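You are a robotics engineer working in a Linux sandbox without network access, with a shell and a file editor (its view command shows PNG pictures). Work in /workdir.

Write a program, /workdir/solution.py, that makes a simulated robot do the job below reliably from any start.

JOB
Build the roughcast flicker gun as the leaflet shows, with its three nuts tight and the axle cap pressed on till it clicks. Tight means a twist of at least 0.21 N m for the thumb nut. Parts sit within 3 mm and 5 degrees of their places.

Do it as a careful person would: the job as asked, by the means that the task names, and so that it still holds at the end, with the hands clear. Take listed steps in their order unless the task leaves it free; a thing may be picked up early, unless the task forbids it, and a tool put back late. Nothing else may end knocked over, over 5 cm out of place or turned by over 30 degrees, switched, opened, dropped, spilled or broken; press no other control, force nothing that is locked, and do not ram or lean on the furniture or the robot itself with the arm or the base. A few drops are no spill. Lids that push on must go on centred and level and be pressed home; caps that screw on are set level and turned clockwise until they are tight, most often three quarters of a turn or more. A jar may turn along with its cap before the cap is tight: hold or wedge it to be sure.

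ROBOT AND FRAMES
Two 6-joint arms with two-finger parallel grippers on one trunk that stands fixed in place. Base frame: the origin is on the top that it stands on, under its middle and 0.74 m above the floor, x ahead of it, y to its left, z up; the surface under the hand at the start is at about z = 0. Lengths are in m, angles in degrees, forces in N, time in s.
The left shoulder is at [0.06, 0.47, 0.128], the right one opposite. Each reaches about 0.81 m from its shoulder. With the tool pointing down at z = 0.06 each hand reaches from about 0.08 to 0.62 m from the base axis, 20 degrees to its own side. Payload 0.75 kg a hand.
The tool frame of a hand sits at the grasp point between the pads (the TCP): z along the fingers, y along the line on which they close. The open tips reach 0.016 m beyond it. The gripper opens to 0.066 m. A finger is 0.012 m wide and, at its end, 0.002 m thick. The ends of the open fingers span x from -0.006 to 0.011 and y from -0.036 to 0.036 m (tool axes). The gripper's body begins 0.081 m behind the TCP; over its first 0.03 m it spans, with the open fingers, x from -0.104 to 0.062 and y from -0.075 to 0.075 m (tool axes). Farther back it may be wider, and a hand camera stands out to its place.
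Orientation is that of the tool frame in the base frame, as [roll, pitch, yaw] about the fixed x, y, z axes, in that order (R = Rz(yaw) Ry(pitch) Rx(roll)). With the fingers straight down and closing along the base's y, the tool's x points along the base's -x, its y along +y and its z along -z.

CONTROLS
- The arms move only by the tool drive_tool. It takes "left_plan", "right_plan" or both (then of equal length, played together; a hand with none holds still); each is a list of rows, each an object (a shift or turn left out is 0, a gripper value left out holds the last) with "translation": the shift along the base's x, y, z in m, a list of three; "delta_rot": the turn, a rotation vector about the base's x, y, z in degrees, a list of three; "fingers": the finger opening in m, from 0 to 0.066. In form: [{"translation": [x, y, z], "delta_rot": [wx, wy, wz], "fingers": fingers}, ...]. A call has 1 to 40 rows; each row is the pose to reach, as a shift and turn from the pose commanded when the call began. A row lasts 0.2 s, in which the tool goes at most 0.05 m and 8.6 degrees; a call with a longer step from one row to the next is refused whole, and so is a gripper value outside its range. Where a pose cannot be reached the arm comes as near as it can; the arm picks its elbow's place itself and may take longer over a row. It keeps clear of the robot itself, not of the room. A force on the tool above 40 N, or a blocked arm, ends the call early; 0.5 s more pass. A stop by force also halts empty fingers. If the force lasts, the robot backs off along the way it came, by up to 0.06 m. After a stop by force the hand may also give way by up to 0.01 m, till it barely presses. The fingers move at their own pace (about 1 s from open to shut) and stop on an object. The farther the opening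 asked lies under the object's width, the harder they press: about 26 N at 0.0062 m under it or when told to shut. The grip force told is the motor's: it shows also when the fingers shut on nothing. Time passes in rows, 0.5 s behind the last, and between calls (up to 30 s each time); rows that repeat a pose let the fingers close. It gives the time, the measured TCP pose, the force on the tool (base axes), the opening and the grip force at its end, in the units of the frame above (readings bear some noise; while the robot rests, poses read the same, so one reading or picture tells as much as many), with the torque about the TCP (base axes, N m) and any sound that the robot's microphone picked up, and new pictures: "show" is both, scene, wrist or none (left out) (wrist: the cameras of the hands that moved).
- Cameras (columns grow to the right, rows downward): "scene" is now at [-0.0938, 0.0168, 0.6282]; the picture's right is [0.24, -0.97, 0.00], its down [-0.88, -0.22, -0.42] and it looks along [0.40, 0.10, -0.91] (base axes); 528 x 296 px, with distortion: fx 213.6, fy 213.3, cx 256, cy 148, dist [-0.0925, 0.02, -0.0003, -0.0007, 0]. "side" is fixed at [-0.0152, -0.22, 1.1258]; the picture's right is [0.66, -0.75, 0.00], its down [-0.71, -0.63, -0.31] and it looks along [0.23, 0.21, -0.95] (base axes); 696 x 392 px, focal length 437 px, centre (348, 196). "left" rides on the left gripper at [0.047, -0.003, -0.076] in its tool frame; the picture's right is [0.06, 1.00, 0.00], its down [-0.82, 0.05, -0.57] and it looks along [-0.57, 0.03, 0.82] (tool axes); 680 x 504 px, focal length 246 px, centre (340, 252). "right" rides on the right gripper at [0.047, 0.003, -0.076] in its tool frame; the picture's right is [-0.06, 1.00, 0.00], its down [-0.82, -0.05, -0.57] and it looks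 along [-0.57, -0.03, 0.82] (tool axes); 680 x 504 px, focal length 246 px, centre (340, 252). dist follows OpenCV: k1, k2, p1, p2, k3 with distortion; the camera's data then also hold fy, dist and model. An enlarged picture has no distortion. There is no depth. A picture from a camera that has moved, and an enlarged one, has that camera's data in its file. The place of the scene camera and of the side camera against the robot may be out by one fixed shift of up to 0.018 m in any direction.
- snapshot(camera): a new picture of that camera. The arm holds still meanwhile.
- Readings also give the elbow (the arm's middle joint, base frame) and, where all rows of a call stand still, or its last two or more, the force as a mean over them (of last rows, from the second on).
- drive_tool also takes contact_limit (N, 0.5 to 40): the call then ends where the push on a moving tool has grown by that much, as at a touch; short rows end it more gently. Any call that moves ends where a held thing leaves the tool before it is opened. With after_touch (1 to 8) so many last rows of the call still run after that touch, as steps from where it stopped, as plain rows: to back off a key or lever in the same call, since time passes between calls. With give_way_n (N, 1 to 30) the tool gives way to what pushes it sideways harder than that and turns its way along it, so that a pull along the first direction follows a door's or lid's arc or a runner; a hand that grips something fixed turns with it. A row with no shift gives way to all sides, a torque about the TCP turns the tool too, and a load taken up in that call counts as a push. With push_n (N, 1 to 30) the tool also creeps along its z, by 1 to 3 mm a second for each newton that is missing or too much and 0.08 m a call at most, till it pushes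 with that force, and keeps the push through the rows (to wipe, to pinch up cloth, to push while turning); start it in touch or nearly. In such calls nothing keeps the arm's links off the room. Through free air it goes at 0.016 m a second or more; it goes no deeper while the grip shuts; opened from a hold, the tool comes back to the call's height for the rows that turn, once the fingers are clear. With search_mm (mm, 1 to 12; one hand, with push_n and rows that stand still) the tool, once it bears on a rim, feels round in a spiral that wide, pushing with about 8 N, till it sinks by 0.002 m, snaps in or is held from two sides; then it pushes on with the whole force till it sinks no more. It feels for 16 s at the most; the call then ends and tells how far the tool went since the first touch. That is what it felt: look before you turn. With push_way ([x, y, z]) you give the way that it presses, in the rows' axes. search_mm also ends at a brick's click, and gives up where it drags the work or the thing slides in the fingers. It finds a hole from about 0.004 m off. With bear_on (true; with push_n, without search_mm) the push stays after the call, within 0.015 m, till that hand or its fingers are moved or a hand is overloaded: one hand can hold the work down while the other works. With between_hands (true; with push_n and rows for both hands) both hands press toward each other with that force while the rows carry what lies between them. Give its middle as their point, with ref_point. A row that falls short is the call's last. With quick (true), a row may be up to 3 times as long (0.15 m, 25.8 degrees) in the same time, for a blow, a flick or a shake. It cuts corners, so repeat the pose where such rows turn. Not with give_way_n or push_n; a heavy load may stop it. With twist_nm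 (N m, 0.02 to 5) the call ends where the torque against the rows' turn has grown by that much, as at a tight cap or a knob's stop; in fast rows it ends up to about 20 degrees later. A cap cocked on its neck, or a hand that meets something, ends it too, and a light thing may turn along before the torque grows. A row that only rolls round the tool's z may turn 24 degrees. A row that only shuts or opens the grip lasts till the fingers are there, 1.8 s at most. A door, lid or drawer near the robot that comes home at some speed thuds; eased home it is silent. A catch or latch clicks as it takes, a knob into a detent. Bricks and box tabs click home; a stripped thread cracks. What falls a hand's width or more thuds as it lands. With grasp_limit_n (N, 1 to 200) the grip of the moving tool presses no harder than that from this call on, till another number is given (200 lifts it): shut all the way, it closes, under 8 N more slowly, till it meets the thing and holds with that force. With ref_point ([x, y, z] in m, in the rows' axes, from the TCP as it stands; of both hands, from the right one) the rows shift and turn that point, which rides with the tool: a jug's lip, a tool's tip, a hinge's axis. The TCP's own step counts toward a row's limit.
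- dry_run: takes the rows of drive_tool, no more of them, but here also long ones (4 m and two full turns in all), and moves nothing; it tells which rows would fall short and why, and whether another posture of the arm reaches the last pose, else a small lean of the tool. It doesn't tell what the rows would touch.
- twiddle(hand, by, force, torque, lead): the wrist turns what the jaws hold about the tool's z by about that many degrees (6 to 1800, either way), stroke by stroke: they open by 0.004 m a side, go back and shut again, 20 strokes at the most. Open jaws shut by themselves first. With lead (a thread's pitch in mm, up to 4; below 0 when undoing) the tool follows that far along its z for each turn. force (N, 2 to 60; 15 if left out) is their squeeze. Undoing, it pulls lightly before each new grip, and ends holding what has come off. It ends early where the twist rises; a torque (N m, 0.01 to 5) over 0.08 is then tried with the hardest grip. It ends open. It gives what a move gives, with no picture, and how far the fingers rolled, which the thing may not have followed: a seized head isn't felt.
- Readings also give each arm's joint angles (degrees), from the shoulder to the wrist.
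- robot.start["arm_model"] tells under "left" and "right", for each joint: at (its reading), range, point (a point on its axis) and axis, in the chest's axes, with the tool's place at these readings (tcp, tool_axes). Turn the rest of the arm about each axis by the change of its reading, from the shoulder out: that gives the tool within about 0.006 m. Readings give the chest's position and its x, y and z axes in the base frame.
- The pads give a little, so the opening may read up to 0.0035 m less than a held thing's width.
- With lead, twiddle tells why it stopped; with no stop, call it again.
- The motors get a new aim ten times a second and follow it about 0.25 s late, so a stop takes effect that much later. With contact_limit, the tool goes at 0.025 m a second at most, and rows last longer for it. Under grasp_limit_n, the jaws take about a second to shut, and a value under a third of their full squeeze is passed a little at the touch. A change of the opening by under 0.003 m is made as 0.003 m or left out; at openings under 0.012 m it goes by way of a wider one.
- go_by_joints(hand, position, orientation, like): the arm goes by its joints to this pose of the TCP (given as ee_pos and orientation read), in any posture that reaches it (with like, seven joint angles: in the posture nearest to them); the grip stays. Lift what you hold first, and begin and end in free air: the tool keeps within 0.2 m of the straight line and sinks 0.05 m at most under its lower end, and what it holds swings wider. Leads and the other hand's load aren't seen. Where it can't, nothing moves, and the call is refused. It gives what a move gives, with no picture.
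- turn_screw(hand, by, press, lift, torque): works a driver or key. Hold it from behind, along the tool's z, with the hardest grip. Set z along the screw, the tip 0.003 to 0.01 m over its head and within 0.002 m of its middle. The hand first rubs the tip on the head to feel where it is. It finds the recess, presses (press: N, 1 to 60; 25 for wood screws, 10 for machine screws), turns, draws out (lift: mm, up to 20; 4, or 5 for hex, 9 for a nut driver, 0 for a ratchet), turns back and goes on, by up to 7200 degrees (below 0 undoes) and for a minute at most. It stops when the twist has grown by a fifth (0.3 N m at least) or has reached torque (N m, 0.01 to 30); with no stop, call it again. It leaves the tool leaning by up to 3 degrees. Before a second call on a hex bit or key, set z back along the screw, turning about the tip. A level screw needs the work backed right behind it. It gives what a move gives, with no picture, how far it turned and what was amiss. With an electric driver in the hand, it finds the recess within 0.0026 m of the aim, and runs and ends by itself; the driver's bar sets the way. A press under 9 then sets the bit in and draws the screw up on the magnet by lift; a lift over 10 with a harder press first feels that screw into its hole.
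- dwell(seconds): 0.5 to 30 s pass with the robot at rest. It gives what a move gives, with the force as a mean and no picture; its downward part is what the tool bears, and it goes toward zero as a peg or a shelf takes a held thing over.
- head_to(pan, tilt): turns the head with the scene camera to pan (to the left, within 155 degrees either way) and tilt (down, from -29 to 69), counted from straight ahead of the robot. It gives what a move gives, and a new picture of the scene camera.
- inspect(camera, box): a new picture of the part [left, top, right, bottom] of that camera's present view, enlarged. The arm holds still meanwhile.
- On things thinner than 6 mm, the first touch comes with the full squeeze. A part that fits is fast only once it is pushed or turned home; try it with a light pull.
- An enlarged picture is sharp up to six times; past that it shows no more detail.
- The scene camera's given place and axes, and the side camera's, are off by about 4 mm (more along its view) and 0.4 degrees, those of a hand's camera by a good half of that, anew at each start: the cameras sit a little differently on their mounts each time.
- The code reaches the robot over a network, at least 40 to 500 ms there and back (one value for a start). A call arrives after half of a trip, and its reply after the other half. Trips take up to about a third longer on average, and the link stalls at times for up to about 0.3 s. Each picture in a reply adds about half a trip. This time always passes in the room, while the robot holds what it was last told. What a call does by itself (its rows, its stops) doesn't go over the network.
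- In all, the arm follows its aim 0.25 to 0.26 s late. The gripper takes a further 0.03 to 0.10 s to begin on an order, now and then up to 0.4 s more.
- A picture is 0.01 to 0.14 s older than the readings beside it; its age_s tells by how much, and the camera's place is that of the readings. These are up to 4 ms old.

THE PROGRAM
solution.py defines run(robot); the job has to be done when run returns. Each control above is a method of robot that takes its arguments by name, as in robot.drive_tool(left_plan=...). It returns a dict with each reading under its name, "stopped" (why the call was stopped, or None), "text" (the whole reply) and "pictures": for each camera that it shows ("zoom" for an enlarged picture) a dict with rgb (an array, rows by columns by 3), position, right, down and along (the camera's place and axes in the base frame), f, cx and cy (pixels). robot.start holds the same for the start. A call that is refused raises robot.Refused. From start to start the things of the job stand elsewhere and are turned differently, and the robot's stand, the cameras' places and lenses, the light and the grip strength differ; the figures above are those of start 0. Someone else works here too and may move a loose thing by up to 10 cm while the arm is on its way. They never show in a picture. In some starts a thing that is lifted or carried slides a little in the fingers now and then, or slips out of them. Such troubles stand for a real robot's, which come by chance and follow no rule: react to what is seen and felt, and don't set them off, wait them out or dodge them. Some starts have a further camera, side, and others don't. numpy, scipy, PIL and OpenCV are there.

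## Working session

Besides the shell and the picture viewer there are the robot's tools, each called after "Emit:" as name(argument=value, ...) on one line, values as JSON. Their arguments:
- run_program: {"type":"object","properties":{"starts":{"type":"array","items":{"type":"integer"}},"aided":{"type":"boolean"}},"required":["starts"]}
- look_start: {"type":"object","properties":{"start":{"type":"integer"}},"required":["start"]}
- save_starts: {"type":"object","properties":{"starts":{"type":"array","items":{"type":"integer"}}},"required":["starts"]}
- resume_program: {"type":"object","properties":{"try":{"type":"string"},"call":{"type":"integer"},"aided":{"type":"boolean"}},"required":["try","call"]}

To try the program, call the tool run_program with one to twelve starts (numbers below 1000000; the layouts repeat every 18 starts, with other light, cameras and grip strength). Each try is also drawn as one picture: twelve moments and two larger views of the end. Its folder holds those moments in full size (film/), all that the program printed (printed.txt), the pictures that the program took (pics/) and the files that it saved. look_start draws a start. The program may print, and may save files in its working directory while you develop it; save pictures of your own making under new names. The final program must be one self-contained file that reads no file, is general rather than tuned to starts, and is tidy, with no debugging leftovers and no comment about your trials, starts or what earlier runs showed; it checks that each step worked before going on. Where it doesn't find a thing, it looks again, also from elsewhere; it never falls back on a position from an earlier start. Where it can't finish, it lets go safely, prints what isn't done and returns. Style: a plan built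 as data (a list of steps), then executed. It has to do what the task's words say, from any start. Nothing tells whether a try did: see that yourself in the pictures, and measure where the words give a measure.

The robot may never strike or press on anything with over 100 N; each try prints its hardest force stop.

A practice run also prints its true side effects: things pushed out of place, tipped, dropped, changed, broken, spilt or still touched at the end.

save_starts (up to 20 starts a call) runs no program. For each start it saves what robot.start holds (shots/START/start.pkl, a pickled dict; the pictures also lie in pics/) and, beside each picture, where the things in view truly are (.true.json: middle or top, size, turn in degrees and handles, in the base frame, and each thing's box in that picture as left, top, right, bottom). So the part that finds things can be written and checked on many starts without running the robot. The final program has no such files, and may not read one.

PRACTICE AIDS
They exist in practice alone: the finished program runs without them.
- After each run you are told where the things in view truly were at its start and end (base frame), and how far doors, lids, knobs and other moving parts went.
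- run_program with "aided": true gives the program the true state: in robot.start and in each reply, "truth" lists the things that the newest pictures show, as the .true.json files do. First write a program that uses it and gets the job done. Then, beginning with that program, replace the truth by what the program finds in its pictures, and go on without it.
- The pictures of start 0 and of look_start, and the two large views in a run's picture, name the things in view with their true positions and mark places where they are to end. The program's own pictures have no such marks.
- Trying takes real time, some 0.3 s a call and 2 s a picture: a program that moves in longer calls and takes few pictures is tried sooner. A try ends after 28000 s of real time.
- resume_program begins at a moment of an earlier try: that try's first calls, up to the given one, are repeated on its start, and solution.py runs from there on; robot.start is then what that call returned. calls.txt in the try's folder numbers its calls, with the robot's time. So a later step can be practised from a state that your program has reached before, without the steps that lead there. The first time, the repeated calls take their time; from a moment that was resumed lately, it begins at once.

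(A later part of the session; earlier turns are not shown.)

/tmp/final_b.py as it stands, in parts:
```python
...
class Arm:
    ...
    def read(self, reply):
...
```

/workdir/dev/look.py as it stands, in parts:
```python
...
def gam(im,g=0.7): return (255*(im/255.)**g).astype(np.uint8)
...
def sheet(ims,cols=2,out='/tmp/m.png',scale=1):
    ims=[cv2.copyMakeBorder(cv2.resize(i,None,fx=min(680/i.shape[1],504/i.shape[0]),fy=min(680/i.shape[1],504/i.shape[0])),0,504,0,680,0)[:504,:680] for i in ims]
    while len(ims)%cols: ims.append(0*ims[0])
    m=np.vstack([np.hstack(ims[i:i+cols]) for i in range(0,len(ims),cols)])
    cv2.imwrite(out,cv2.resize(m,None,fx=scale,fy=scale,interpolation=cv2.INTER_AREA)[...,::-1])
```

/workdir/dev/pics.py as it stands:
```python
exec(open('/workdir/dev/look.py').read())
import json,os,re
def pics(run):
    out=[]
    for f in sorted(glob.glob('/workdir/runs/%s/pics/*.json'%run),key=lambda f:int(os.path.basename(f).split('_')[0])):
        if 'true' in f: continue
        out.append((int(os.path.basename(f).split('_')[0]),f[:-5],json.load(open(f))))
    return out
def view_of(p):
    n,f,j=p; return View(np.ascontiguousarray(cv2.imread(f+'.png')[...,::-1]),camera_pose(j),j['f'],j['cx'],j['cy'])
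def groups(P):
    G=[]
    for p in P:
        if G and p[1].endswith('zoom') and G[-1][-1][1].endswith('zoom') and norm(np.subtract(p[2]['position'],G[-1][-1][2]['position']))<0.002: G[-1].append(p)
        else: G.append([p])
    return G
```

Emit:
run_program(starts=[99,100,101,102,103,104,105,106,107,108,109,110])

```text
start 99: the program ran to its end; ended at 1339 s after 893 calls; force stops 0; side effects: none; picture: runs/048_start99/film.png
truly, at the start (base frame, m): flicker gun frame middle [0.345, 0.144, 0.085], turned -85.0 degrees; square shaft middle [0.315, 0.56, 0.092], turned -90.0 degrees; spring comb wheel middle [0.258, 0.332, 0.009], turned -92.0 degrees; nylon spacer middle [0.433, -0.265, 0.006], turned -2.0 degrees; spring comb wheel middle [0.258, 0.465, 0.009], turned -93.0 degrees; nylon spacer middle [0.605, -0.253, 0.006], turned 57.0 degrees; spring comb wheel middle [0.149, 0.064, 0.009], turned -94.0 degrees; nylon spacer middle [0.172, -0.121, 0.006], turned -101.0 degrees; spring comb wheel middle [0.164, -0.289, 0.009], turned 73.0 degrees; flicker bar middle [0.38, 0.56, 0.07], turned -90.0 degrees; wooden carrying handle middle [0.285, 0.635, 0.056], turned -37.0 degrees; curved hood middle [0.429, -0.13, 0.056], turned -90.0 degrees; upper side plate middle [0.431, 0.408, 0.013], turned -90.0 degrees; crank middle [0.489, 0.045, 0.025], turned -83.0 degrees; thumb nut middle [0.117, 0.261, 0.007], turned -132.0 degrees; thumb nut middle [0.262, -0.08, 0.007], turned -136.0 degrees
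truly, at the end (base frame, m): flicker gun frame middle [0.349, 0.145, 0.085], turned -86.0 degrees; square shaft middle [0.345, 0.14, 0.082], turned -176.0 degrees; spring comb wheel middle [0.345, 0.14, 0.016], turned -86.0 degrees; nylon spacer middle [0.346, 0.14, 0.061], turned 94.0 degrees; spring comb wheel middle [0.345, 0.14, 0.076], turned -176.0 degrees; nylon spacer middle [0.345, 0.14, 0.091], turned 124.0 degrees; spring comb wheel middle [0.345, 0.14, 0.046], turned -86.0 degrees; nylon spacer middle [0.345, 0.14, 0.031], turned -82.0 degrees; spring comb wheel middle [0.345, 0.14, 0.106], turned 94.0 degrees; flicker bar middle [0.361, 0.082, 0.06], turned -171.0 degrees; wooden carrying handle middle [0.414, 0.229, 0.06], turned -154.0 degrees; curved hood middle [0.345, 0.13, 0.06], turned -86.0 degrees; upper side plate middle [0.349, 0.146, 0.13], turned -86.0 degrees; crank middle [0.348, 0.108, 0.167], turned -86.0 degrees; thumb nut middle [0.415, 0.229, 0.128], turned -163.0 degrees; thumb nut middle [0.277, 0.055, 0.128], turned -113.0 degrees
tighten the first nut: it bears 0.32 N m
tighten the second nut: it bears 0.33 N m
set on the third nut: the left hand lost what it held
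tighten the third nut: it bears 0.32 N m
The flicker gun is built.

start 100: the program ran to its end; ended at 1408 s after 840 calls; force stops 0; side effects: none; picture: runs/048_start100/film.png
truly, at the start (base frame, m): flicker gun frame middle [0.311, 0.033, 0.085], turned -86.0 degrees; square shaft middle [0.315, 0.46, 0.092], turned -90.0 degrees; spring comb wheel middle [0.226, 0.223, 0.009], turned -95.0 degrees; nylon spacer middle [0.108, -0.222, 0.006], turned 8.0 degrees; spring comb wheel middle [0.183, 0.358, 0.009], turned 103.0 degrees; nylon spacer middle [0.149, -0.106, 0.006], turned 123.0 degrees; spring comb wheel middle [0.266, -0.161, 0.009], turned -90.0 degrees; nylon spacer middle [0.353, -0.478, 0.006], turned -54.0 degrees; spring comb wheel middle [0.243, -0.338, 0.009], turned -165.0 degrees; flicker bar middle [0.38, 0.46, 0.07], turned -90.0 degrees; wooden carrying handle middle [0.382, 0.519, 0.056], turned 67.0 degrees; curved hood middle [0.431, -0.21, 0.056], turned -88.0 degrees; upper side plate middle [0.607, 0.36, 0.013], turned -180.0 degrees; crank middle [0.457, 0.196, 0.025], turned -21.0 degrees; thumb nut middle [0.177, -0.021, 0.007], turned 141.0 degrees; thumb nut middle [0.15, 0.107, 0.007], turned -137.0 degrees
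truly, at the end (base frame, m): flicker gun frame middle [0.309, 0.033, 0.085], turned -86.0 degrees; square shaft middle [0.306, 0.027, 0.082], turned -175.0 degrees; spring comb wheel middle [0.306, 0.027, 0.016], turned -85.0 degrees; nylon spacer middle [0.305, 0.028, 0.091], turned -102.0 degrees; spring comb wheel middle [0.306, 0.027, 0.106], turned -176.0 degrees; nylon spacer middle [0.306, 0.027, 0.031], turned 134.0 degrees; spring comb wheel middle [0.306, 0.027, 0.046], turned -85.0 degrees; nylon spacer middle [0.305, 0.027, 0.061], turned -25.0 degrees; spring comb wheel middle [0.306, 0.027, 0.076], turned -176.0 degrees; flicker bar middle [0.323, -0.031, 0.06], turned -162.0 degrees; wooden carrying handle middle [0.375, 0.117, 0.06], turned 55.0 degrees; curved hood middle [0.305, 0.016, 0.06], turned -86.0 degrees; upper side plate middle [0.31, 0.033, 0.13], turned -85.0 degrees; crank middle [0.309, -0.005, 0.167], turned -85.0 degrees; thumb nut middle [0.238, -0.058, 0.128], turned -49.0 degrees; thumb nut middle [0.374, 0.117, 0.128], turned -160.0 degrees
tighten the first nut: it bears 0.34 N m
tighten the second nut: it bears 0.39 N m
tighten the third nut: it bears 0.35 N m
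The flicker gun is built.

start 101: the program ran to its end; ended at 1554 s after 968 calls; force stops 0; side effects: none; picture: runs/048_start101/film.png
truly, at the start (base frame, m): flicker gun frame middle [0.317, 0.138, 0.085], turned -86.0 degrees; square shaft middle [0.315, 0.56, 0.092], turned -90.0 degrees; spring comb wheel middle [0.256, 0.314, 0.009], turned -89.0 degrees; nylon spacer middle [0.245, -0.26, 0.006], turned -143.0 degrees; spring comb wheel middle [0.263, 0.443, 0.009], turned -84.0 degrees; nylon spacer middle [0.186, -0.321, 0.006], turned 161.0 degrees; spring comb wheel middle [0.128, 0.02, 0.009], turned 97.0 degrees; nylon spacer middle [0.44, -0.059, 0.006], turned 77.0 degrees; spring comb wheel middle [0.245, -0.152, 0.009], turned -52.0 degrees; flicker bar middle [0.38, 0.56, 0.07], turned -90.0 degrees; wooden carrying handle middle [0.322, 0.646, 0.056], turned -37.0 degrees; curved hood middle [0.49, -0.287, 0.056], turned -33.0 degrees; upper side plate middle [0.428, 0.384, 0.013], turned -91.0 degrees; crank middle [0.49, 0.15, 0.025], turned -94.0 degrees; thumb nut middle [0.178, 0.207, 0.007], turned -103.0 degrees; thumb nut middle [0.06, 0.313, 0.007], turned 87.0 degrees
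truly, at the end (base frame, m): flicker gun frame middle [0.316, 0.138, 0.085], turned -84.0 degrees; square shaft middle [0.313, 0.133, 0.082], turned -174.0 degrees; spring comb wheel middle [0.313, 0.133, 0.016], turned -82.0 degrees; nylon spacer middle [0.313, 0.133, 0.061], turned -115.0 degrees; spring comb wheel middle [0.313, 0.133, 0.046], turned -84.0 degrees; nylon spacer middle [0.313, 0.133, 0.091], turned -129.0 degrees; spring comb wheel middle [0.313, 0.133, 0.076], turned 96.0 degrees; nylon spacer middle [0.313, 0.133, 0.031], turned 81.0 degrees; spring comb wheel middle [0.313, 0.132, 0.106], turned 6.0 degrees; flicker bar middle [0.331, 0.075, 0.06], turned -166.0 degrees; wooden carrying handle middle [0.38, 0.225, 0.06], turned -153.0 degrees; curved hood middle [0.313, 0.123, 0.06], turned -84.0 degrees; upper side plate middle [0.316, 0.139, 0.13], turned -85.0 degrees; crank middle [0.316, 0.101, 0.167], turned -83.0 degrees; thumb nut middle [0.386, 0.12, 0.128], turned 15.0 degrees; thumb nut middle [0.248, 0.046, 0.128], turned 135.0 degrees
second wheel: the wheel is not where it was
third wheel: the left hand lost what it held
upper plate: the left hand lost what it held
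tighten the first nut: it bears 0.35 N m
tighten the second nut: it bears 0.33 N m
tighten the third nut: it bears 0.34 N m
The flicker gun is built.

start 102: the program ran to its end; ended at 669 s after 449 calls; force stops 0; side effects: none; picture: runs/048_start102/film.png
truly, at the start (base frame, m): flicker gun frame middle [0.319, 0.144, 0.085], turned -97.0 degrees; square shaft middle [0.315, 0.56, 0.092], turned -90.0 degrees; spring comb wheel middle [0.265, 0.32, 0.009], turned -90.0 degrees; nylon spacer middle [0.463, -0.229, 0.006], turned -23.0 degrees; spring comb wheel middle [0.248, 0.457, 0.009], turned -90.0 degrees; nylon spacer middle [0.29, -0.251, 0.006], turned -108.0 degrees; spring comb wheel middle [0.249, -0.047, 0.009], turned -86.0 degrees; nylon spacer middle [0.215, -0.28, 0.006], turned 101.0 degrees; spring comb wheel middle [0.191, -0.181, 0.009], turned -108.0 degrees; flicker bar middle [0.38, 0.56, 0.07], turned -90.0 degrees; wooden carrying handle middle [0.236, 0.559, 0.056], turned 120.0 degrees; curved hood middle [0.42, -0.105, 0.056], turned -84.0 degrees; upper side plate middle [0.426, 0.374, 0.013], turned -93.0 degrees; crank middle [0.473, 0.092, 0.025], turned -80.0 degrees; thumb nut middle [0.122, 0.089, 0.007], turned 20.0 degrees; thumb nut middle [0.148, -0.037, 0.007], turned 73.0 degrees
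truly, at the end (base frame, m): flicker gun frame middle [0.317, 0.144, 0.085], turned -99.0 degrees; square shaft middle [0.313, 0.139, 0.082], turned 150.0 degrees; spring comb wheel middle [0.313, 0.139, 0.016], turned -119.0 degrees; nylon spacer middle [0.313, 0.139, 0.031], turned -18.0 degrees; spring comb wheel middle [0.313, 0.138, 0.076], turned -120.0 degrees; nylon spacer middle [0.313, 0.139, 0.091], turned -138.0 degrees; spring comb wheel middle [0.313, 0.139, 0.046], turned -118.0 degrees; nylon spacer middle [0.313, 0.139, 0.061], turned 121.0 degrees; spring comb wheel middle [0.268, 0.243, 0.011], turned 173.0 degrees; flicker bar middle [0.38, 0.56, 0.07], turned -90.0 degrees; wooden carrying handle middle [0.236, 0.559, 0.056], turned 120.0 degrees; curved hood middle [0.42, -0.105, 0.056], turned -84.0 degrees; upper side plate middle [0.426, 0.374, 0.013], turned -93.0 degrees; crank middle [0.473, 0.092, 0.025], turned -80.0 degrees; thumb nut middle [0.122, 0.089, 0.007], turned 20.0 degrees; thumb nut middle [0.148, -0.037, 0.007], turned 73.0 degrees
first wheel: the left hand lost what it held
fourth wheel: it does not go on
fourth wheel: there is no room to put the wheel down
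fourth wheel: there is no room to put the wheel down
fourth wheel: there is no room to put the wheel down
fourth wheel: there is no room to put the wheel down
fourth wheel: there is no room to put the wheel down
fourth wheel: there is no room to put the wheel down
fourth wheel: there is no room to put the wheel down
fourth wheel: there is no room to put the wheel down
fourth wheel: there is no room to put the wheel down
fourth wheel: there is no room to put the wheel down
fourth wheel: there is no room to put the wheel down
fourth wheel: there is no room to put the wheel down
fourth wheel: there is no room to put the wheel down
fourth wheel: there is no room to put the wheel down
fourth wheel: there is no room to put the wheel down
Stopped at "fourth wheel": it failed 16 times. Not done: fourth wheel, handle, flicker bar, hood, upper plate, set on the first nut, tighten the first nut, set on the second nut, tighten the second nut, set on the third nut, tighten the third nut, crank, axle cap, press the cap home, take the hands away.

start 103: the program ran to its end; ended at 1381 s after 818 calls; force stops 0; side effects: none; picture: runs/048_start103/film.png
truly, at the start (base frame, m): flicker gun frame middle [0.372, 0.039, 0.085], turned -82.0 degrees; square shaft middle [0.315, 0.46, 0.092], turned -90.0 degrees; spring comb wheel middle [0.265, 0.22, 0.009], turned -90.0 degrees; nylon spacer middle [0.425, -0.336, 0.006], turned -157.0 degrees; spring comb wheel middle [0.144, 0.31, 0.009], turned 93.0 degrees; nylon spacer middle [0.283, -0.45, 0.006], turned 89.0 degrees; spring comb wheel middle [0.254, -0.165, 0.009], turned -97.0 degrees; nylon spacer middle [0.395, -0.448, 0.006], turned 103.0 degrees; spring comb wheel middle [0.143,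 -0.313, 0.009], turned 176.0 degrees; flicker bar middle [0.38, 0.46, 0.07], turned -90.0 degrees; wooden carrying handle middle [0.471, 0.542, 0.029], turned -2.0 degrees; curved hood middle [0.429, -0.206, 0.056], turned -87.0 degrees; upper side plate middle [0.424, 0.297, 0.013], turned -92.0 degrees; crank middle [0.584, 0.277, 0.025], turned 142.0 degrees; thumb nut middle [0.229, 0.036, 0.007], turned -89.0 degrees; thumb nut middle [0.141, 0.011, 0.007], turned 33.0 degrees
truly, at the end (base frame, m): flicker gun frame middle [0.372, 0.04, 0.085], turned -83.0 degrees; square shaft middle [0.369, 0.034, 0.082], turned -172.0 degrees; spring comb wheel middle [0.369, 0.034, 0.016], turned -82.0 degrees; nylon spacer middle [0.369, 0.034, 0.031], turned 113.0 degrees; spring comb wheel middle [0.37, 0.034, 0.076], turned -82.0 degrees; nylon spacer middle [0.369, 0.035, 0.091], turned 142.0 degrees; spring comb wheel middle [0.369, 0.035, 0.046], turned -82.0 degrees; nylon spacer middle [0.368, 0.034, 0.061], turned 22.0 degrees; spring comb wheel middle [0.369, 0.034, 0.106], turned -82.0 degrees; flicker bar middle [0.389, -0.023, 0.06], turned 178.0 degrees; wooden carrying handle middle [0.432, 0.128, 0.06], turned -134.0 degrees; curved hood middle [0.369, 0.023, 0.06], turned -83.0 degrees; upper side plate middle [0.372, 0.041, 0.13], turned -82.0 degrees; crank middle [0.373, 0.003, 0.167], turned -82.0 degrees; thumb nut middle [0.307, -0.055, 0.128], turned -104.0 degrees; thumb nut middle [0.433, 0.128, 0.128], turned -10.0 degrees
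handle: the handle has moved
tighten the first nut: it bears 0.32 N m
tighten the second nut: it bears 0.35 N m
tighten the third nut: it bears 0.33 N m
The flicker gun is built.

start 104: the program ran to its end; ended at 1280 s after 850 calls; force stops 0; side effects: none; picture: runs/048_start104/film.png
truly, at the start (base frame, m): flicker gun frame middle [0.354, 0.034, 0.085], turned -92.0 degrees; square shaft middle [0.315, 0.46, 0.092], turned -90.0 degrees; spring comb wheel middle [0.272, 0.214, 0.009], turned -83.0 degrees; nylon spacer middle [0.413, -0.371, 0.006], turned 134.0 degrees; spring comb wheel middle [0.137, 0.195, 0.009], turned 96.0 degrees; nylon spacer middle [0.335, -0.336, 0.006], turned -168.0 degrees; spring comb wheel middle [0.265, -0.139, 0.009], turned -93.0 degrees; nylon spacer middle [0.485, -0.468, 0.006], turned -172.0 degrees; spring comb wheel middle [0.142, -0.293, 0.009], turned 130.0 degrees; flicker bar middle [0.38, 0.46, 0.07], turned -90.0 degrees; wooden carrying handle middle [0.478, 0.449, 0.07], turned 80.0 degrees; curved hood middle [0.423, -0.195, 0.056], turned -87.0 degrees; upper side plate middle [0.439, 0.29, 0.013], turned -90.0 degrees; crank middle [0.491, 0.049, 0.025], turned -89.0 degrees; thumb nut middle [0.189, -0.05, 0.007], turned -9.0 degrees; thumb nut middle [0.284, 0.331, 0.007], turned 108.0 degrees
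truly, at the end (base frame, m): flicker gun frame middle [0.356, 0.043, 0.085], turned -87.0 degrees; square shaft middle [0.353, 0.037, 0.082], turned -176.0 degrees; spring comb wheel middle [0.352, 0.037, 0.016], turned -86.0 degrees; nylon spacer middle [0.352, 0.038, 0.061], turned 169.0 degrees; spring comb wheel middle [0.352, 0.037, 0.046], turned 94.0 degrees; nylon spacer middle [0.353, 0.038, 0.091], turned 104.0 degrees; spring comb wheel middle [0.353, 0.037, 0.076], turned -85.0 degrees; nylon spacer middle [0.353, 0.038, 0.031], turned -115.0 degrees; spring comb wheel middle [0.353, 0.037, 0.106], turned 3.0 degrees; flicker bar middle [0.368, -0.021, 0.06], turned -166.0 degrees; wooden carrying handle middle [0.422, 0.126, 0.06], turned 70.0 degrees; curved hood middle [0.352, 0.026, 0.06], turned -87.0 degrees; upper side plate middle [0.355, 0.042, 0.13], turned -87.0 degrees; crank middle [0.355, 0.005, 0.167], turned -86.0 degrees; thumb nut middle [0.424, 0.022, 0.128], turned -6.0 degrees; thumb nut middle [0.423, 0.126, 0.128], turned 15.0 degrees
handle: the handle has moved
tighten the first nut: it bears 0.39 N m
tighten the second nut: it bears 0.32 N m
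tighten the third nut: it bears 0.38 N m
The flicker gun is built.

start 105: the program ran to its end; ended at 3655 s after 2457 calls; force stops 0; side effects: none; picture: runs/048_start105/film.png
truly, at the start (base frame, m): flicker gun frame middle [0.341, 0.043, 0.085], turned -84.0 degrees; square shaft middle [0.315, 0.46, 0.092], turned -90.0 degrees; spring comb wheel middle [0.262, 0.242, 0.009], turned -91.0 degrees; nylon spacer middle [0.47, -0.399, 0.006], turned -111.0 degrees; spring comb wheel middle [0.065, 0.315, 0.009], turned 92.0 degrees; nylon spacer middle [0.148, -0.144, 0.006], turned 126.0 degrees; spring comb wheel middle [0.254, -0.14, 0.009], turned -82.0 degrees; nylon spacer middle [0.098, -0.275, 0.006], turned 105.0 degrees; spring comb wheel middle [0.316, -0.457, 0.009], turned -5.0 degrees; flicker bar middle [0.38, 0.46, 0.07], turned -90.0 degrees; wooden carrying handle middle [0.563, 0.36, 0.056], turned -178.0 degrees; curved hood middle [0.426, -0.259, 0.056], turned -97.0 degrees; upper side plate middle [0.423, 0.281, 0.013], turned -91.0 degrees; crank middle [0.485, -0.007, 0.025], turned -90.0 degrees; thumb nut middle [0.192, 0.085, 0.007], turned -107.0 degrees; thumb nut middle [0.166, 0.218, 0.007], turned 22.0 degrees
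truly, at the end (base frame, m): flicker gun frame middle [0.346, 0.045, 0.085], turned -87.0 degrees; square shaft middle [0.342, 0.039, 0.082], turned -178.0 degrees; spring comb wheel middle [0.342, 0.039, 0.016], turned -88.0 degrees; nylon spacer middle [0.342, 0.039, 0.061], turned -74.0 degrees; spring comb wheel middle [0.343, 0.039, 0.106], turned 3.0 degrees; nylon spacer middle [0.343, 0.04, 0.031], turned 155.0 degrees; spring comb wheel middle [0.343, 0.04, 0.046], turned -178.0 degrees; nylon spacer middle [0.343, 0.039, 0.091], turned -39.0 degrees; spring comb wheel middle [0.343, 0.039, 0.076], turned 92.0 degrees; flicker bar middle [0.357, -0.019, 0.06], turned -163.0 degrees; wooden carrying handle middle [0.414, 0.127, 0.06], turned 145.0 degrees; curved hood middle [0.341, 0.029, 0.06], turned -87.0 degrees; upper side plate middle [0.347, 0.045, 0.13], turned -87.0 degrees; crank middle [0.459, 0.008, 0.013], turned -72.0 degrees; thumb nut middle [0.414, 0.023, 0.128], turned -137.0 degrees; thumb nut middle [0.413, 0.127, 0.128], turned -8.0 degrees
bring the crank within reach: the left hand lost what it held
bring the crank within reach: the left hand lost what it held
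first wheel: the left hand lost what it held
tighten the first nut: it bears 0.37 N m
tighten the second nut: it bears 0.46 N m
tighten the third nut: it bears 0.35 N m
crank: no crank is to be seen
crank: no crank is to be seen
crank: no crank is to be seen
crank: no crank is to be seen
crank: no crank is to be seen
crank: no crank is to be seen
crank: no crank is to be seen
crank: no crank is to be seen
crank: no crank is to be seen
crank: no crank is to be seen
crank: no crank is to be seen
crank: no crank is to be seen
crank: no crank is to be seen
crank: no crank is to be seen
crank: no crank is to be seen
crank: no crank is to be seen
Stopped at "crank": it failed 16 times. Not done: crank, axle cap, press the cap home, take the hands away.

start 106: the program ran to its end; ended at 1280 s after 835 calls; force stops 0; side effects: none; picture: runs/048_start106/film.png
truly, at the start (base frame, m): flicker gun frame middle [0.337, 0.031, 0.085], turned -91.0 degrees; square shaft middle [0.315, 0.46, 0.092], turned -90.0 degrees; spring comb wheel middle [0.101, 0.137, 0.009], turned 18.0 degrees; nylon spacer middle [0.3, -0.174, 0.006], turned -85.0 degrees; spring comb wheel middle [0.257, 0.29, 0.009], turned 82.0 degrees; nylon spacer middle [0.433, -0.274, 0.006], turned 94.0 degrees; spring comb wheel middle [0.119, -0.147, 0.009], turned 9.0 degrees; nylon spacer middle [0.233, -0.111, 0.006], turned -21.0 degrees; spring comb wheel middle [0.288, -0.315, 0.009], turned 128.0 degrees; flicker bar middle [0.38, 0.46, 0.07], turned -90.0 degrees; wooden carrying handle middle [0.531, 0.483, 0.056], turned 34.0 degrees; curved hood middle [0.563, -0.359, 0.056], turned 87.0 degrees; upper side plate middle [0.439, 0.29, 0.013], turned -90.0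 degrees; crank middle [0.468, -0.057, 0.025], turned -101.0 degrees; thumb nut middle [0.356, -0.137, 0.007], turned 117.0 degrees; thumb nut middle [0.161, -0.01, 0.007], turned 43.0 degrees
truly, at the end (base frame, m): flicker gun frame middle [0.332, 0.031, 0.085], turned -89.0 degrees; square shaft middle [0.328, 0.025, 0.082], turned -179.0 degrees; spring comb wheel middle [0.328, 0.026, 0.046], turned 1.0 degrees; spring comb wheel middle [0.328, 0.025, 0.016], turned 91.0 degrees; nylon spacer middle [0.328, 0.025, 0.031], turned 120.0 degrees; spring comb wheel middle [0.329, 0.026, 0.076], turned 1.0 degrees; spring comb wheel middle [0.329, 0.026, 0.106], turned -179.0 degrees; flicker bar middle [0.341, -0.034, 0.06], turned -165.0 degrees; wooden carrying handle middle [0.402, 0.111, 0.06], turned -20.0 degrees; curved hood middle [0.327, 0.015, 0.06], turned -89.0 degrees; upper side plate middle [0.333, 0.032, 0.13], turned -89.0 degrees; crank middle [0.328, -0.007, 0.167], turned -89.0 degrees; thumb nut middle [0.256, -0.056, 0.128], turned -132.0 degrees; thumb nut middle [0.402, 0.111, 0.128], turned 131.0 degrees; thumb nut middle [0.399, 0.007, 0.128], turned -12.0 degrees; axle cap middle [0.328, 0.025, 0.168], turned 108.0 degrees
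tighten the first nut: it bears 0.35 N m
tighten the second nut: it bears 0.36 N m
tighten the third nut: it bears 0.34 N m
The flicker gun is built.

start 107: the program ran to its end; ended at 1330 s after 923 calls; force stops 0; side effects: none; picture: runs/048_start107/film.png
truly, at the start (base frame, m): flicker gun frame middle [0.34, 0.039, 0.085], turned -93.0 degrees; square shaft middle [0.315, 0.46, 0.092], turned -90.0 degrees; spring comb wheel middle [0.262, 0.257, 0.009], turned -91.0 degrees; nylon spacer middle [0.191, -0.186, 0.006], turned -14.0 degrees; spring comb wheel middle [0.215, 0.454, 0.009], turned -163.0 degrees; nylon spacer middle [0.168, -0.381, 0.006], turned 104.0 degrees; spring comb wheel middle [0.292, -0.138, 0.009], turned -98.0 degrees; nylon spacer middle [0.398, -0.151, 0.006], turned 125.0 degrees; spring comb wheel middle [0.265, -0.27, 0.009], turned -90.0 degrees; flicker bar middle [0.38, 0.46, 0.07], turned -90.0 degrees; wooden carrying handle middle [0.341, 0.534, 0.056], turned -57.0 degrees; curved hood middle [0.538, -0.419, 0.056], turned -106.0 degrees; upper side plate middle [0.433, 0.284, 0.013], turned -92.0 degrees; crank middle [0.478, 0.076, 0.025], turned -98.0 degrees; thumb nut middle [0.111, 0.025, 0.007], turned -159.0 degrees; thumb nut middle [0.142, 0.187, 0.007], turned -18.0 degrees
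truly, at the end (base frame, m): flicker gun frame middle [0.34, 0.04, 0.085], turned -93.0 degrees; square shaft middle [0.337, 0.035, 0.082], turned 177.0 degrees; spring comb wheel middle [0.336, 0.035, 0.016], turned -93.0 degrees; nylon spacer middle [0.337, 0.035, 0.061], turned -139.0 degrees; spring comb wheel middle [0.336, 0.035, 0.106], turned -93.0 degrees; nylon spacer middle [0.336, 0.034, 0.091], turned -119.0 degrees; spring comb wheel middle [0.336, 0.034, 0.046], turned -93.0 degrees; nylon spacer middle [0.336, 0.035, 0.031], turned 115.0 degrees; spring comb wheel middle [0.337, 0.035, 0.076], turned 176.0 degrees; flicker bar middle [0.345, -0.025, 0.06], turned -178.0 degrees; wooden carrying handle middle [0.416, 0.115, 0.06], turned -126.0 degrees; curved hood middle [0.334, 0.024, 0.06], turned -93.0 degrees; upper side plate middle [0.341, 0.04, 0.13], turned -93.0 degrees; crank middle [0.335, 0.002, 0.167], turned -92.0 degrees; thumb nut middle [0.406, 0.011, 0.128], turned -115.0 degrees; thumb nut middle [0.416, 0.115, 0.128], turned 29.0 degrees
square shaft: the left hand lost what it held
second wheel: the wheel is not on its seat
tighten the first nut: it bears 0.42 N m
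tighten the second nut: it bears 0.37 N m
tighten the third nut: it bears 0.54 N m
crank: the crank is not where it was
The flicker gun is built.

start 108: the program ran to its end; ended at 1402 s after 854 calls; force stops 0; side effects: none; picture: runs/048_start108/film.png
truly, at the start (base frame, m): flicker gun frame middle [0.3, 0.055, 0.085], turned -80.0 degrees; square shaft middle [0.265, 0.46, 0.092], turned -90.0 degrees; spring comb wheel middle [0.014, 0.123, 0.009], turned -3.0 degrees; nylon spacer middle [0.026, -0.197, 0.006], turned 177.0 degrees; spring comb wheel middle [0.18, 0.32, 0.009], turned -14.0 degrees; nylon spacer middle [0.353, -0.371, 0.006], turned 126.0 degrees; spring comb wheel middle [0.115, -0.074, 0.009], turned 174.0 degrees; nylon spacer middle [0.609, -0.384, 0.006], turned 81.0 degrees; spring comb wheel middle [0.219, -0.25, 0.009], turned -98.0 degrees; flicker bar middle [0.33, 0.46, 0.07], turned -90.0 degrees; wooden carrying handle middle [0.378, 0.436, 0.07], turned 104.0 degrees; curved hood middle [0.379, -0.23, 0.056], turned -90.0 degrees; upper side plate middle [0.38, 0.294, 0.013], turned -94.0 degrees; crank middle [0.439, 0.008, 0.025], turned -86.0 degrees; thumb nut middle [0.146, 0.095, 0.007], turned 65.0 degrees; thumb nut middle [0.236, -0.146, 0.007], turned -145.0 degrees
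truly, at the end (base frame, m): flicker gun frame middle [0.3, 0.059, 0.085], turned -79.0 degrees; square shaft middle [0.297, 0.053, 0.082], turned -169.0 degrees; spring comb wheel middle [0.298, 0.053, 0.046], turned 11.0 degrees; nylon spacer middle [0.297, 0.053, 0.091], turned 56.0 degrees; spring comb wheel middle [0.297, 0.053, 0.076], turned 101.0 degrees; nylon spacer middle [0.297, 0.053, 0.061], turned 71.0 degrees; spring comb wheel middle [0.297, 0.053, 0.016], turned -169.0 degrees; nylon spacer middle [0.297, 0.053, 0.031], turned 132.0 degrees; spring comb wheel middle [0.298, 0.053, 0.106], turned -79.0 degrees; flicker bar middle [0.321, -0.002, 0.06], turned -154.0 degrees; wooden carrying handle middle [0.354, 0.15, 0.06], turned 62.0 degrees; curved hood middle [0.298, 0.042, 0.06], turned -79.0 degrees; upper side plate middle [0.301, 0.06, 0.13], turned -79.0 degrees; crank middle [0.303, 0.021, 0.167], turned -79.0 degrees; thumb nut middle [0.354, 0.151, 0.128], turned -138.0 degrees; thumb nut middle [0.241, -0.04, 0.128], turned 71.0 degrees
tighten the first nut: it bears 0.47 N m
tighten the second nut: it bears 0.45 N m
tighten the third nut: it bears 0.40 N m
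The flicker gun is built.

start 109: the program ran to its end; ended at 1332 s after 894 calls; force stops 0; side effects: none; picture: runs/048_start109/film.png
truly, at the start (base frame, m): flicker gun frame middle [0.363, 0.04, 0.085], turned -88.0 degrees; square shaft middle [0.315, 0.46, 0.092], turned -90.0 degrees; spring comb wheel middle [0.258, 0.217, 0.009], turned -96.0 degrees; nylon spacer middle [0.124, -0.203, 0.006], turned 155.0 degrees; spring comb wheel middle [0.246, 0.35, 0.009], turned 165.0 degrees; nylon spacer middle [0.429, -0.234, 0.006], turned 82.0 degrees; spring comb wheel middle [0.185, -0.096, 0.009], turned -103.0 degrees; nylon spacer middle [0.39, -0.335, 0.006], turned -120.0 degrees; spring comb wheel middle [0.257, -0.243, 0.009], turned 72.0 degrees; flicker bar middle [0.38, 0.46, 0.07], turned -90.0 degrees; wooden carrying handle middle [0.356, 0.526, 0.056], turned 104.0 degrees; curved hood middle [0.543, -0.376, 0.056], turned -94.0 degrees; upper side plate middle [0.423, 0.304, 0.013], turned -90.0 degrees; crank middle [0.489, 0.078, 0.025], turned -93.0 degrees; thumb nut middle [0.151, 0.197, 0.007], turned -74.0 degrees; thumb nut middle [0.221, 0.07, 0.007], turned 148.0 degrees
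truly, at the end (base frame, m): flicker gun frame middle [0.366, 0.046, 0.085], turned -88.0 degrees; square shaft middle [0.362, 0.04, 0.082], turned -178.0 degrees; spring comb wheel middle [0.362, 0.04, 0.046], turned -88.0 degrees; nylon spacer middle [0.363, 0.041, 0.031], turned -179.0 degrees; spring comb wheel middle [0.362, 0.04, 0.076], turned -177.0 degrees; nylon spacer middle [0.363, 0.04, 0.061], turned 92.0 degrees; spring comb wheel middle [0.362, 0.041, 0.016], turned -88.0 degrees; nylon spacer middle [0.362, 0.04, 0.091], turned -103.0 degrees; spring comb wheel middle [0.362, 0.04, 0.106], turned 92.0 degrees; flicker bar middle [0.376, -0.018, 0.06], turned -163.0 degrees; wooden carrying handle middle [0.434, 0.128, 0.06], turned 24.0 degrees; curved hood middle [0.362, 0.03, 0.06], turned -88.0 degrees; upper side plate middle [0.367, 0.047, 0.13], turned -88.0 degrees; crank middle [0.363, 0.008, 0.167], turned -88.0 degrees; thumb nut middle [0.435, 0.128, 0.128], turned 4.0 degrees; thumb nut middle [0.434, 0.024, 0.128], turned 142.0 degrees
bring the crank within reach: the crank is not where it was
tighten the first nut: it bears 0.33 N m
tighten the second nut: it bears 0.34 N m
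tighten the third nut: it bears 0.31 N m
The flicker gun is built.

start 110: the program ran to its end; ended at 1480 s after 854 calls; force stops 0; side effects: none; picture: runs/048_start110/film.png
truly, at the start (base frame, m): flicker gun frame middle [0.342, 0.035, 0.085], turned -88.0 degrees; square shaft middle [0.315, 0.46, 0.092], turned -90.0 degrees; spring comb wheel middle [0.318, 0.218, 0.009], turned -99.0 degrees; nylon spacer middle [0.101, -0.015, 0.006], turned 160.0 degrees; spring comb wheel middle [0.184, 0.29, 0.009], turned -104.0 degrees; nylon spacer middle [0.072, -0.26, 0.006], turned 67.0 degrees; spring comb wheel middle [0.244, -0.142, 0.009], turned -93.0 degrees; nylon spacer middle [0.47, -0.435, 0.006], turned -68.0 degrees; spring comb wheel middle [0.268, -0.323, 0.009], turned -88.0 degrees; flicker bar middle [0.38, 0.46, 0.07], turned -90.0 degrees; wooden carrying handle middle [0.427, 0.54, 0.056], turned -144.0 degrees; curved hood middle [0.423, -0.281, 0.056], turned -84.0 degrees; upper side plate middle [0.558, 0.365, 0.013], turned -105.0 degrees; crank middle [0.481, 0.072, 0.025], turned -83.0 degrees; thumb nut middle [0.112, 0.144, 0.007], turned 163.0 degrees; thumb nut middle [0.12, 0.085, 0.007], turned 92.0 degrees
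truly, at the end (base frame, m): flicker gun frame middle [0.33, 0.028, 0.085], turned -81.0 degrees; square shaft middle [0.327, 0.022, 0.082], turned -172.0 degrees; spring comb wheel middle [0.327, 0.022, 0.016], turned -82.0 degrees; nylon spacer middle [0.328, 0.022, 0.091], turned 22.0 degrees; spring comb wheel middle [0.327, 0.023, 0.046], turned 8.0 degrees; nylon spacer middle [0.328, 0.022, 0.061], turned 117.0 degrees; spring comb wheel middle [0.327, 0.022, 0.076], turned -172.0 degrees; nylon spacer middle [0.327, 0.022, 0.031], turned 23.0 degrees; spring comb wheel middle [0.327, 0.022, 0.106], turned 8.0 degrees; flicker bar middle [0.348, -0.034, 0.06], turned -158.0 degrees; wooden carrying handle middle [0.388, 0.118, 0.06], turned 77.0 degrees; curved hood middle [0.328, 0.011, 0.06], turned -81.0 degrees; upper side plate middle [0.331, 0.029, 0.13], turned -81.0 degrees; crank middle [0.333, -0.009, 0.167], turned -81.0 degrees; thumb nut middle [0.4, 0.014, 0.128], turned 110.0 degrees; thumb nut middle [0.388, 0.117, 0.128], turned 52.0 degrees
upper plate: the plate has moved
tighten the first nut: it bears 0.38 N m
tighten the second nut: it bears 0.37 N m
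tighten the third nut: the nut slid out of the fingers
tighten the third nut: it bears 0.43 N m
The flicker gun is built.
```

View /workdir/runs/048_start102/film.png

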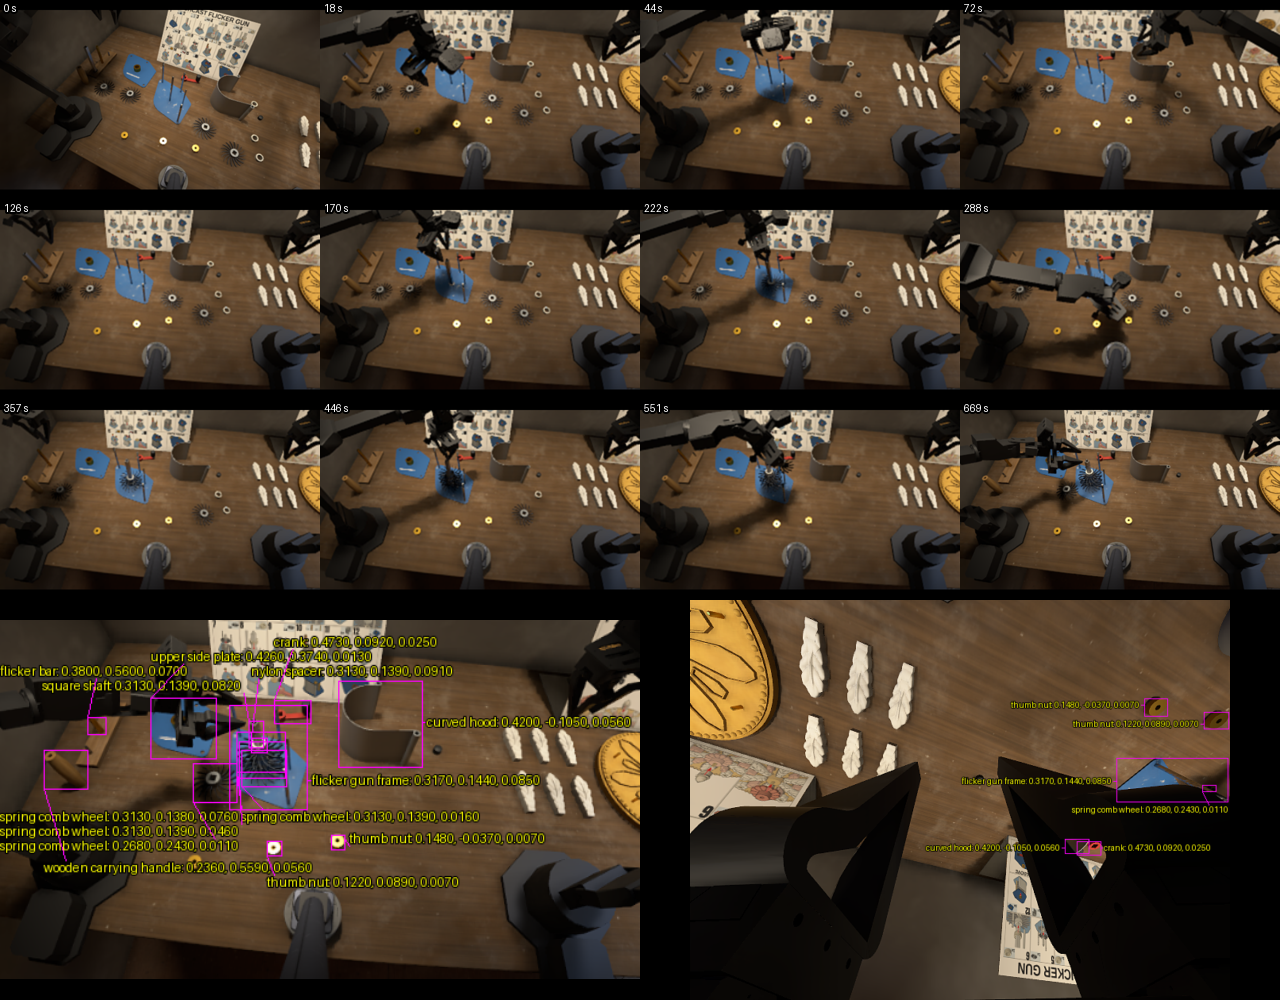

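```bash
cd /workdir; cat > /tmp/a4.py <<'E'
import sys
exec(open('/workdir/dev/pics.py').read())
run,a,b=sys.argv[1],int(sys.argv[2]),int(sys.argv[3]); zoom=len(sys.argv)>4
ims=[]
for n,f,j in pics(run):
    if a<=n<=b and (zoom or not f.endswith('zoom')):
        im=gam(cv2.imread(f+'.png')[...,::-1]).copy(); cv2.putText(im,os.path.basename(f)+str(np.round(np.array(j['position'])*1000)),(10,30),0,0.9,(255,255,0),2); ims.append(im)
print(len(ims)); sheet(ims[-16:],4,scale=0.6)
E
ls runs/048_start102/pics | grep png | sort -n | tail -1; python3 /tmp/a4.py 048_start102 300 999; cp /tmp/m.png /tmp/m2.png
```

```text
456_zoom.png
18
```

View /tmp/m2.png

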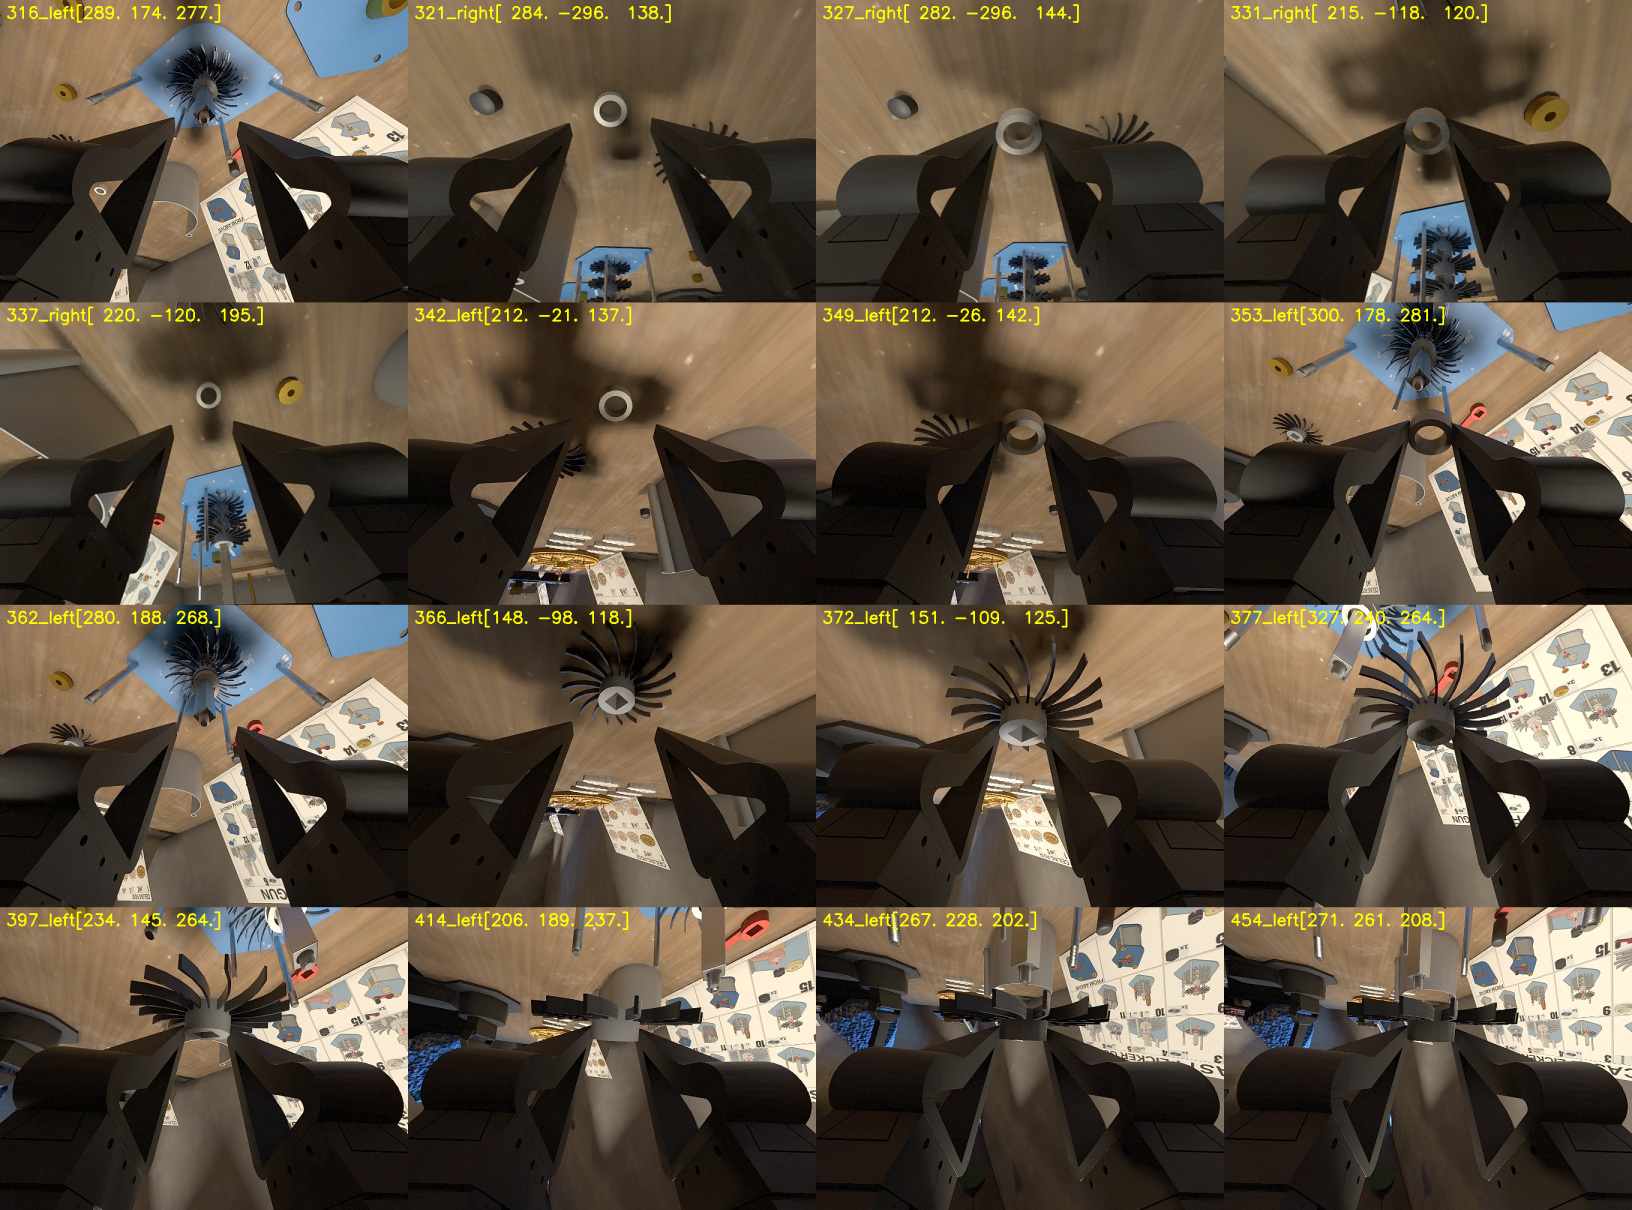

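```bash
cd /workdir; sed -n 362,449p runs/048_start102/calls.txt | awk '{printf "%s:%s:%s ", $1,$2,substr($4,1,3)}'; cat > /tmp/a9.py <<'E'
exec(open('/workdir/dev/pics.py').read())
ims=[]
for n,f,j in pics('048_start102'):
    if n in (354,355,363,373,378,379,398,399,416) and f.endswith('zoom'):
        im=gam(cv2.imread(f+'.png')[...,::-1]).copy(); cv2.putText(im,os.path.basename(f),(10,30),0,0.9,(255,255,0),2); ims.append(im)
sheet(ims,3,scale=0.7)
E
python3 /tmp/a9.py
```

```text
362:554.3:dri 363:555.5:dri 364:557.7:dri 365:558.7:dri 366:560.0:dri 367:561.2:dri 368:563.3:dri 369:565.3:dri 370:566.9:dri 371:568.4:dri 372:568.5:ins 373:569.4:go_ 374:570.9:dri 375:570.9:sna 376:571.0:ins 377:571.3:ins 378:574.4:dri 379:575.8:dri 380:576.9:dri 381:579.2:dri 382:580.2:dri 383:581.5:dri 384:582.7:dri 385:584.8:dri 386:585.8:dri 387:587.1:dri 388:588.3:dri 389:590.4:dri 390:591.4:dri 391:592.3:dri 392:592.4:ins 393:593.5:dri 394:593.5:sna 395:593.6:ins 396:593.9:ins 397:594.8:dri 398:596.3:dri 399:597.5:dri 400:599.7:dri 401:600.6:dri 402:602.1:dri 403:603.2:dri 404:605.4:dri 405:606.4:dri 406:607.8:dri 407:609.1:dri 408:611.3:dri 409:612.2:dri 410:613.2:dri 411:613.2:ins 412:614.8:dri 413:614.8:sna 414:614.9:ins 415:615.2:ins 416:616.5:dri 417:617.8:dri 418:619.1:dri 419:621.4:dri 420:622.5:dri 421:623.8:dri 422:625.0:dri 423:627.1:dri 424:628.1:dri 425:629.4:dri 426:630.6:dri 427:632.7:dri 428:633.7:dri 429:634.6:dri 430:635.6:dri 431:636.8:dri 432:638.0:dri 433:639.2:dri 434:640.5:dri 435:641.9:dri 436:643.3:dri 437:644.5:dri 438:645.8:dri 439:647.0:dri 440:648.4:dri 441:649.6:dri 442:650.9:dri 443:652.1:dri 444:653.3:dri 445:654.5:dri 446:663.9:dri 447:667.3:dri 448:668.2:dri 449:669.2:dri 
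```

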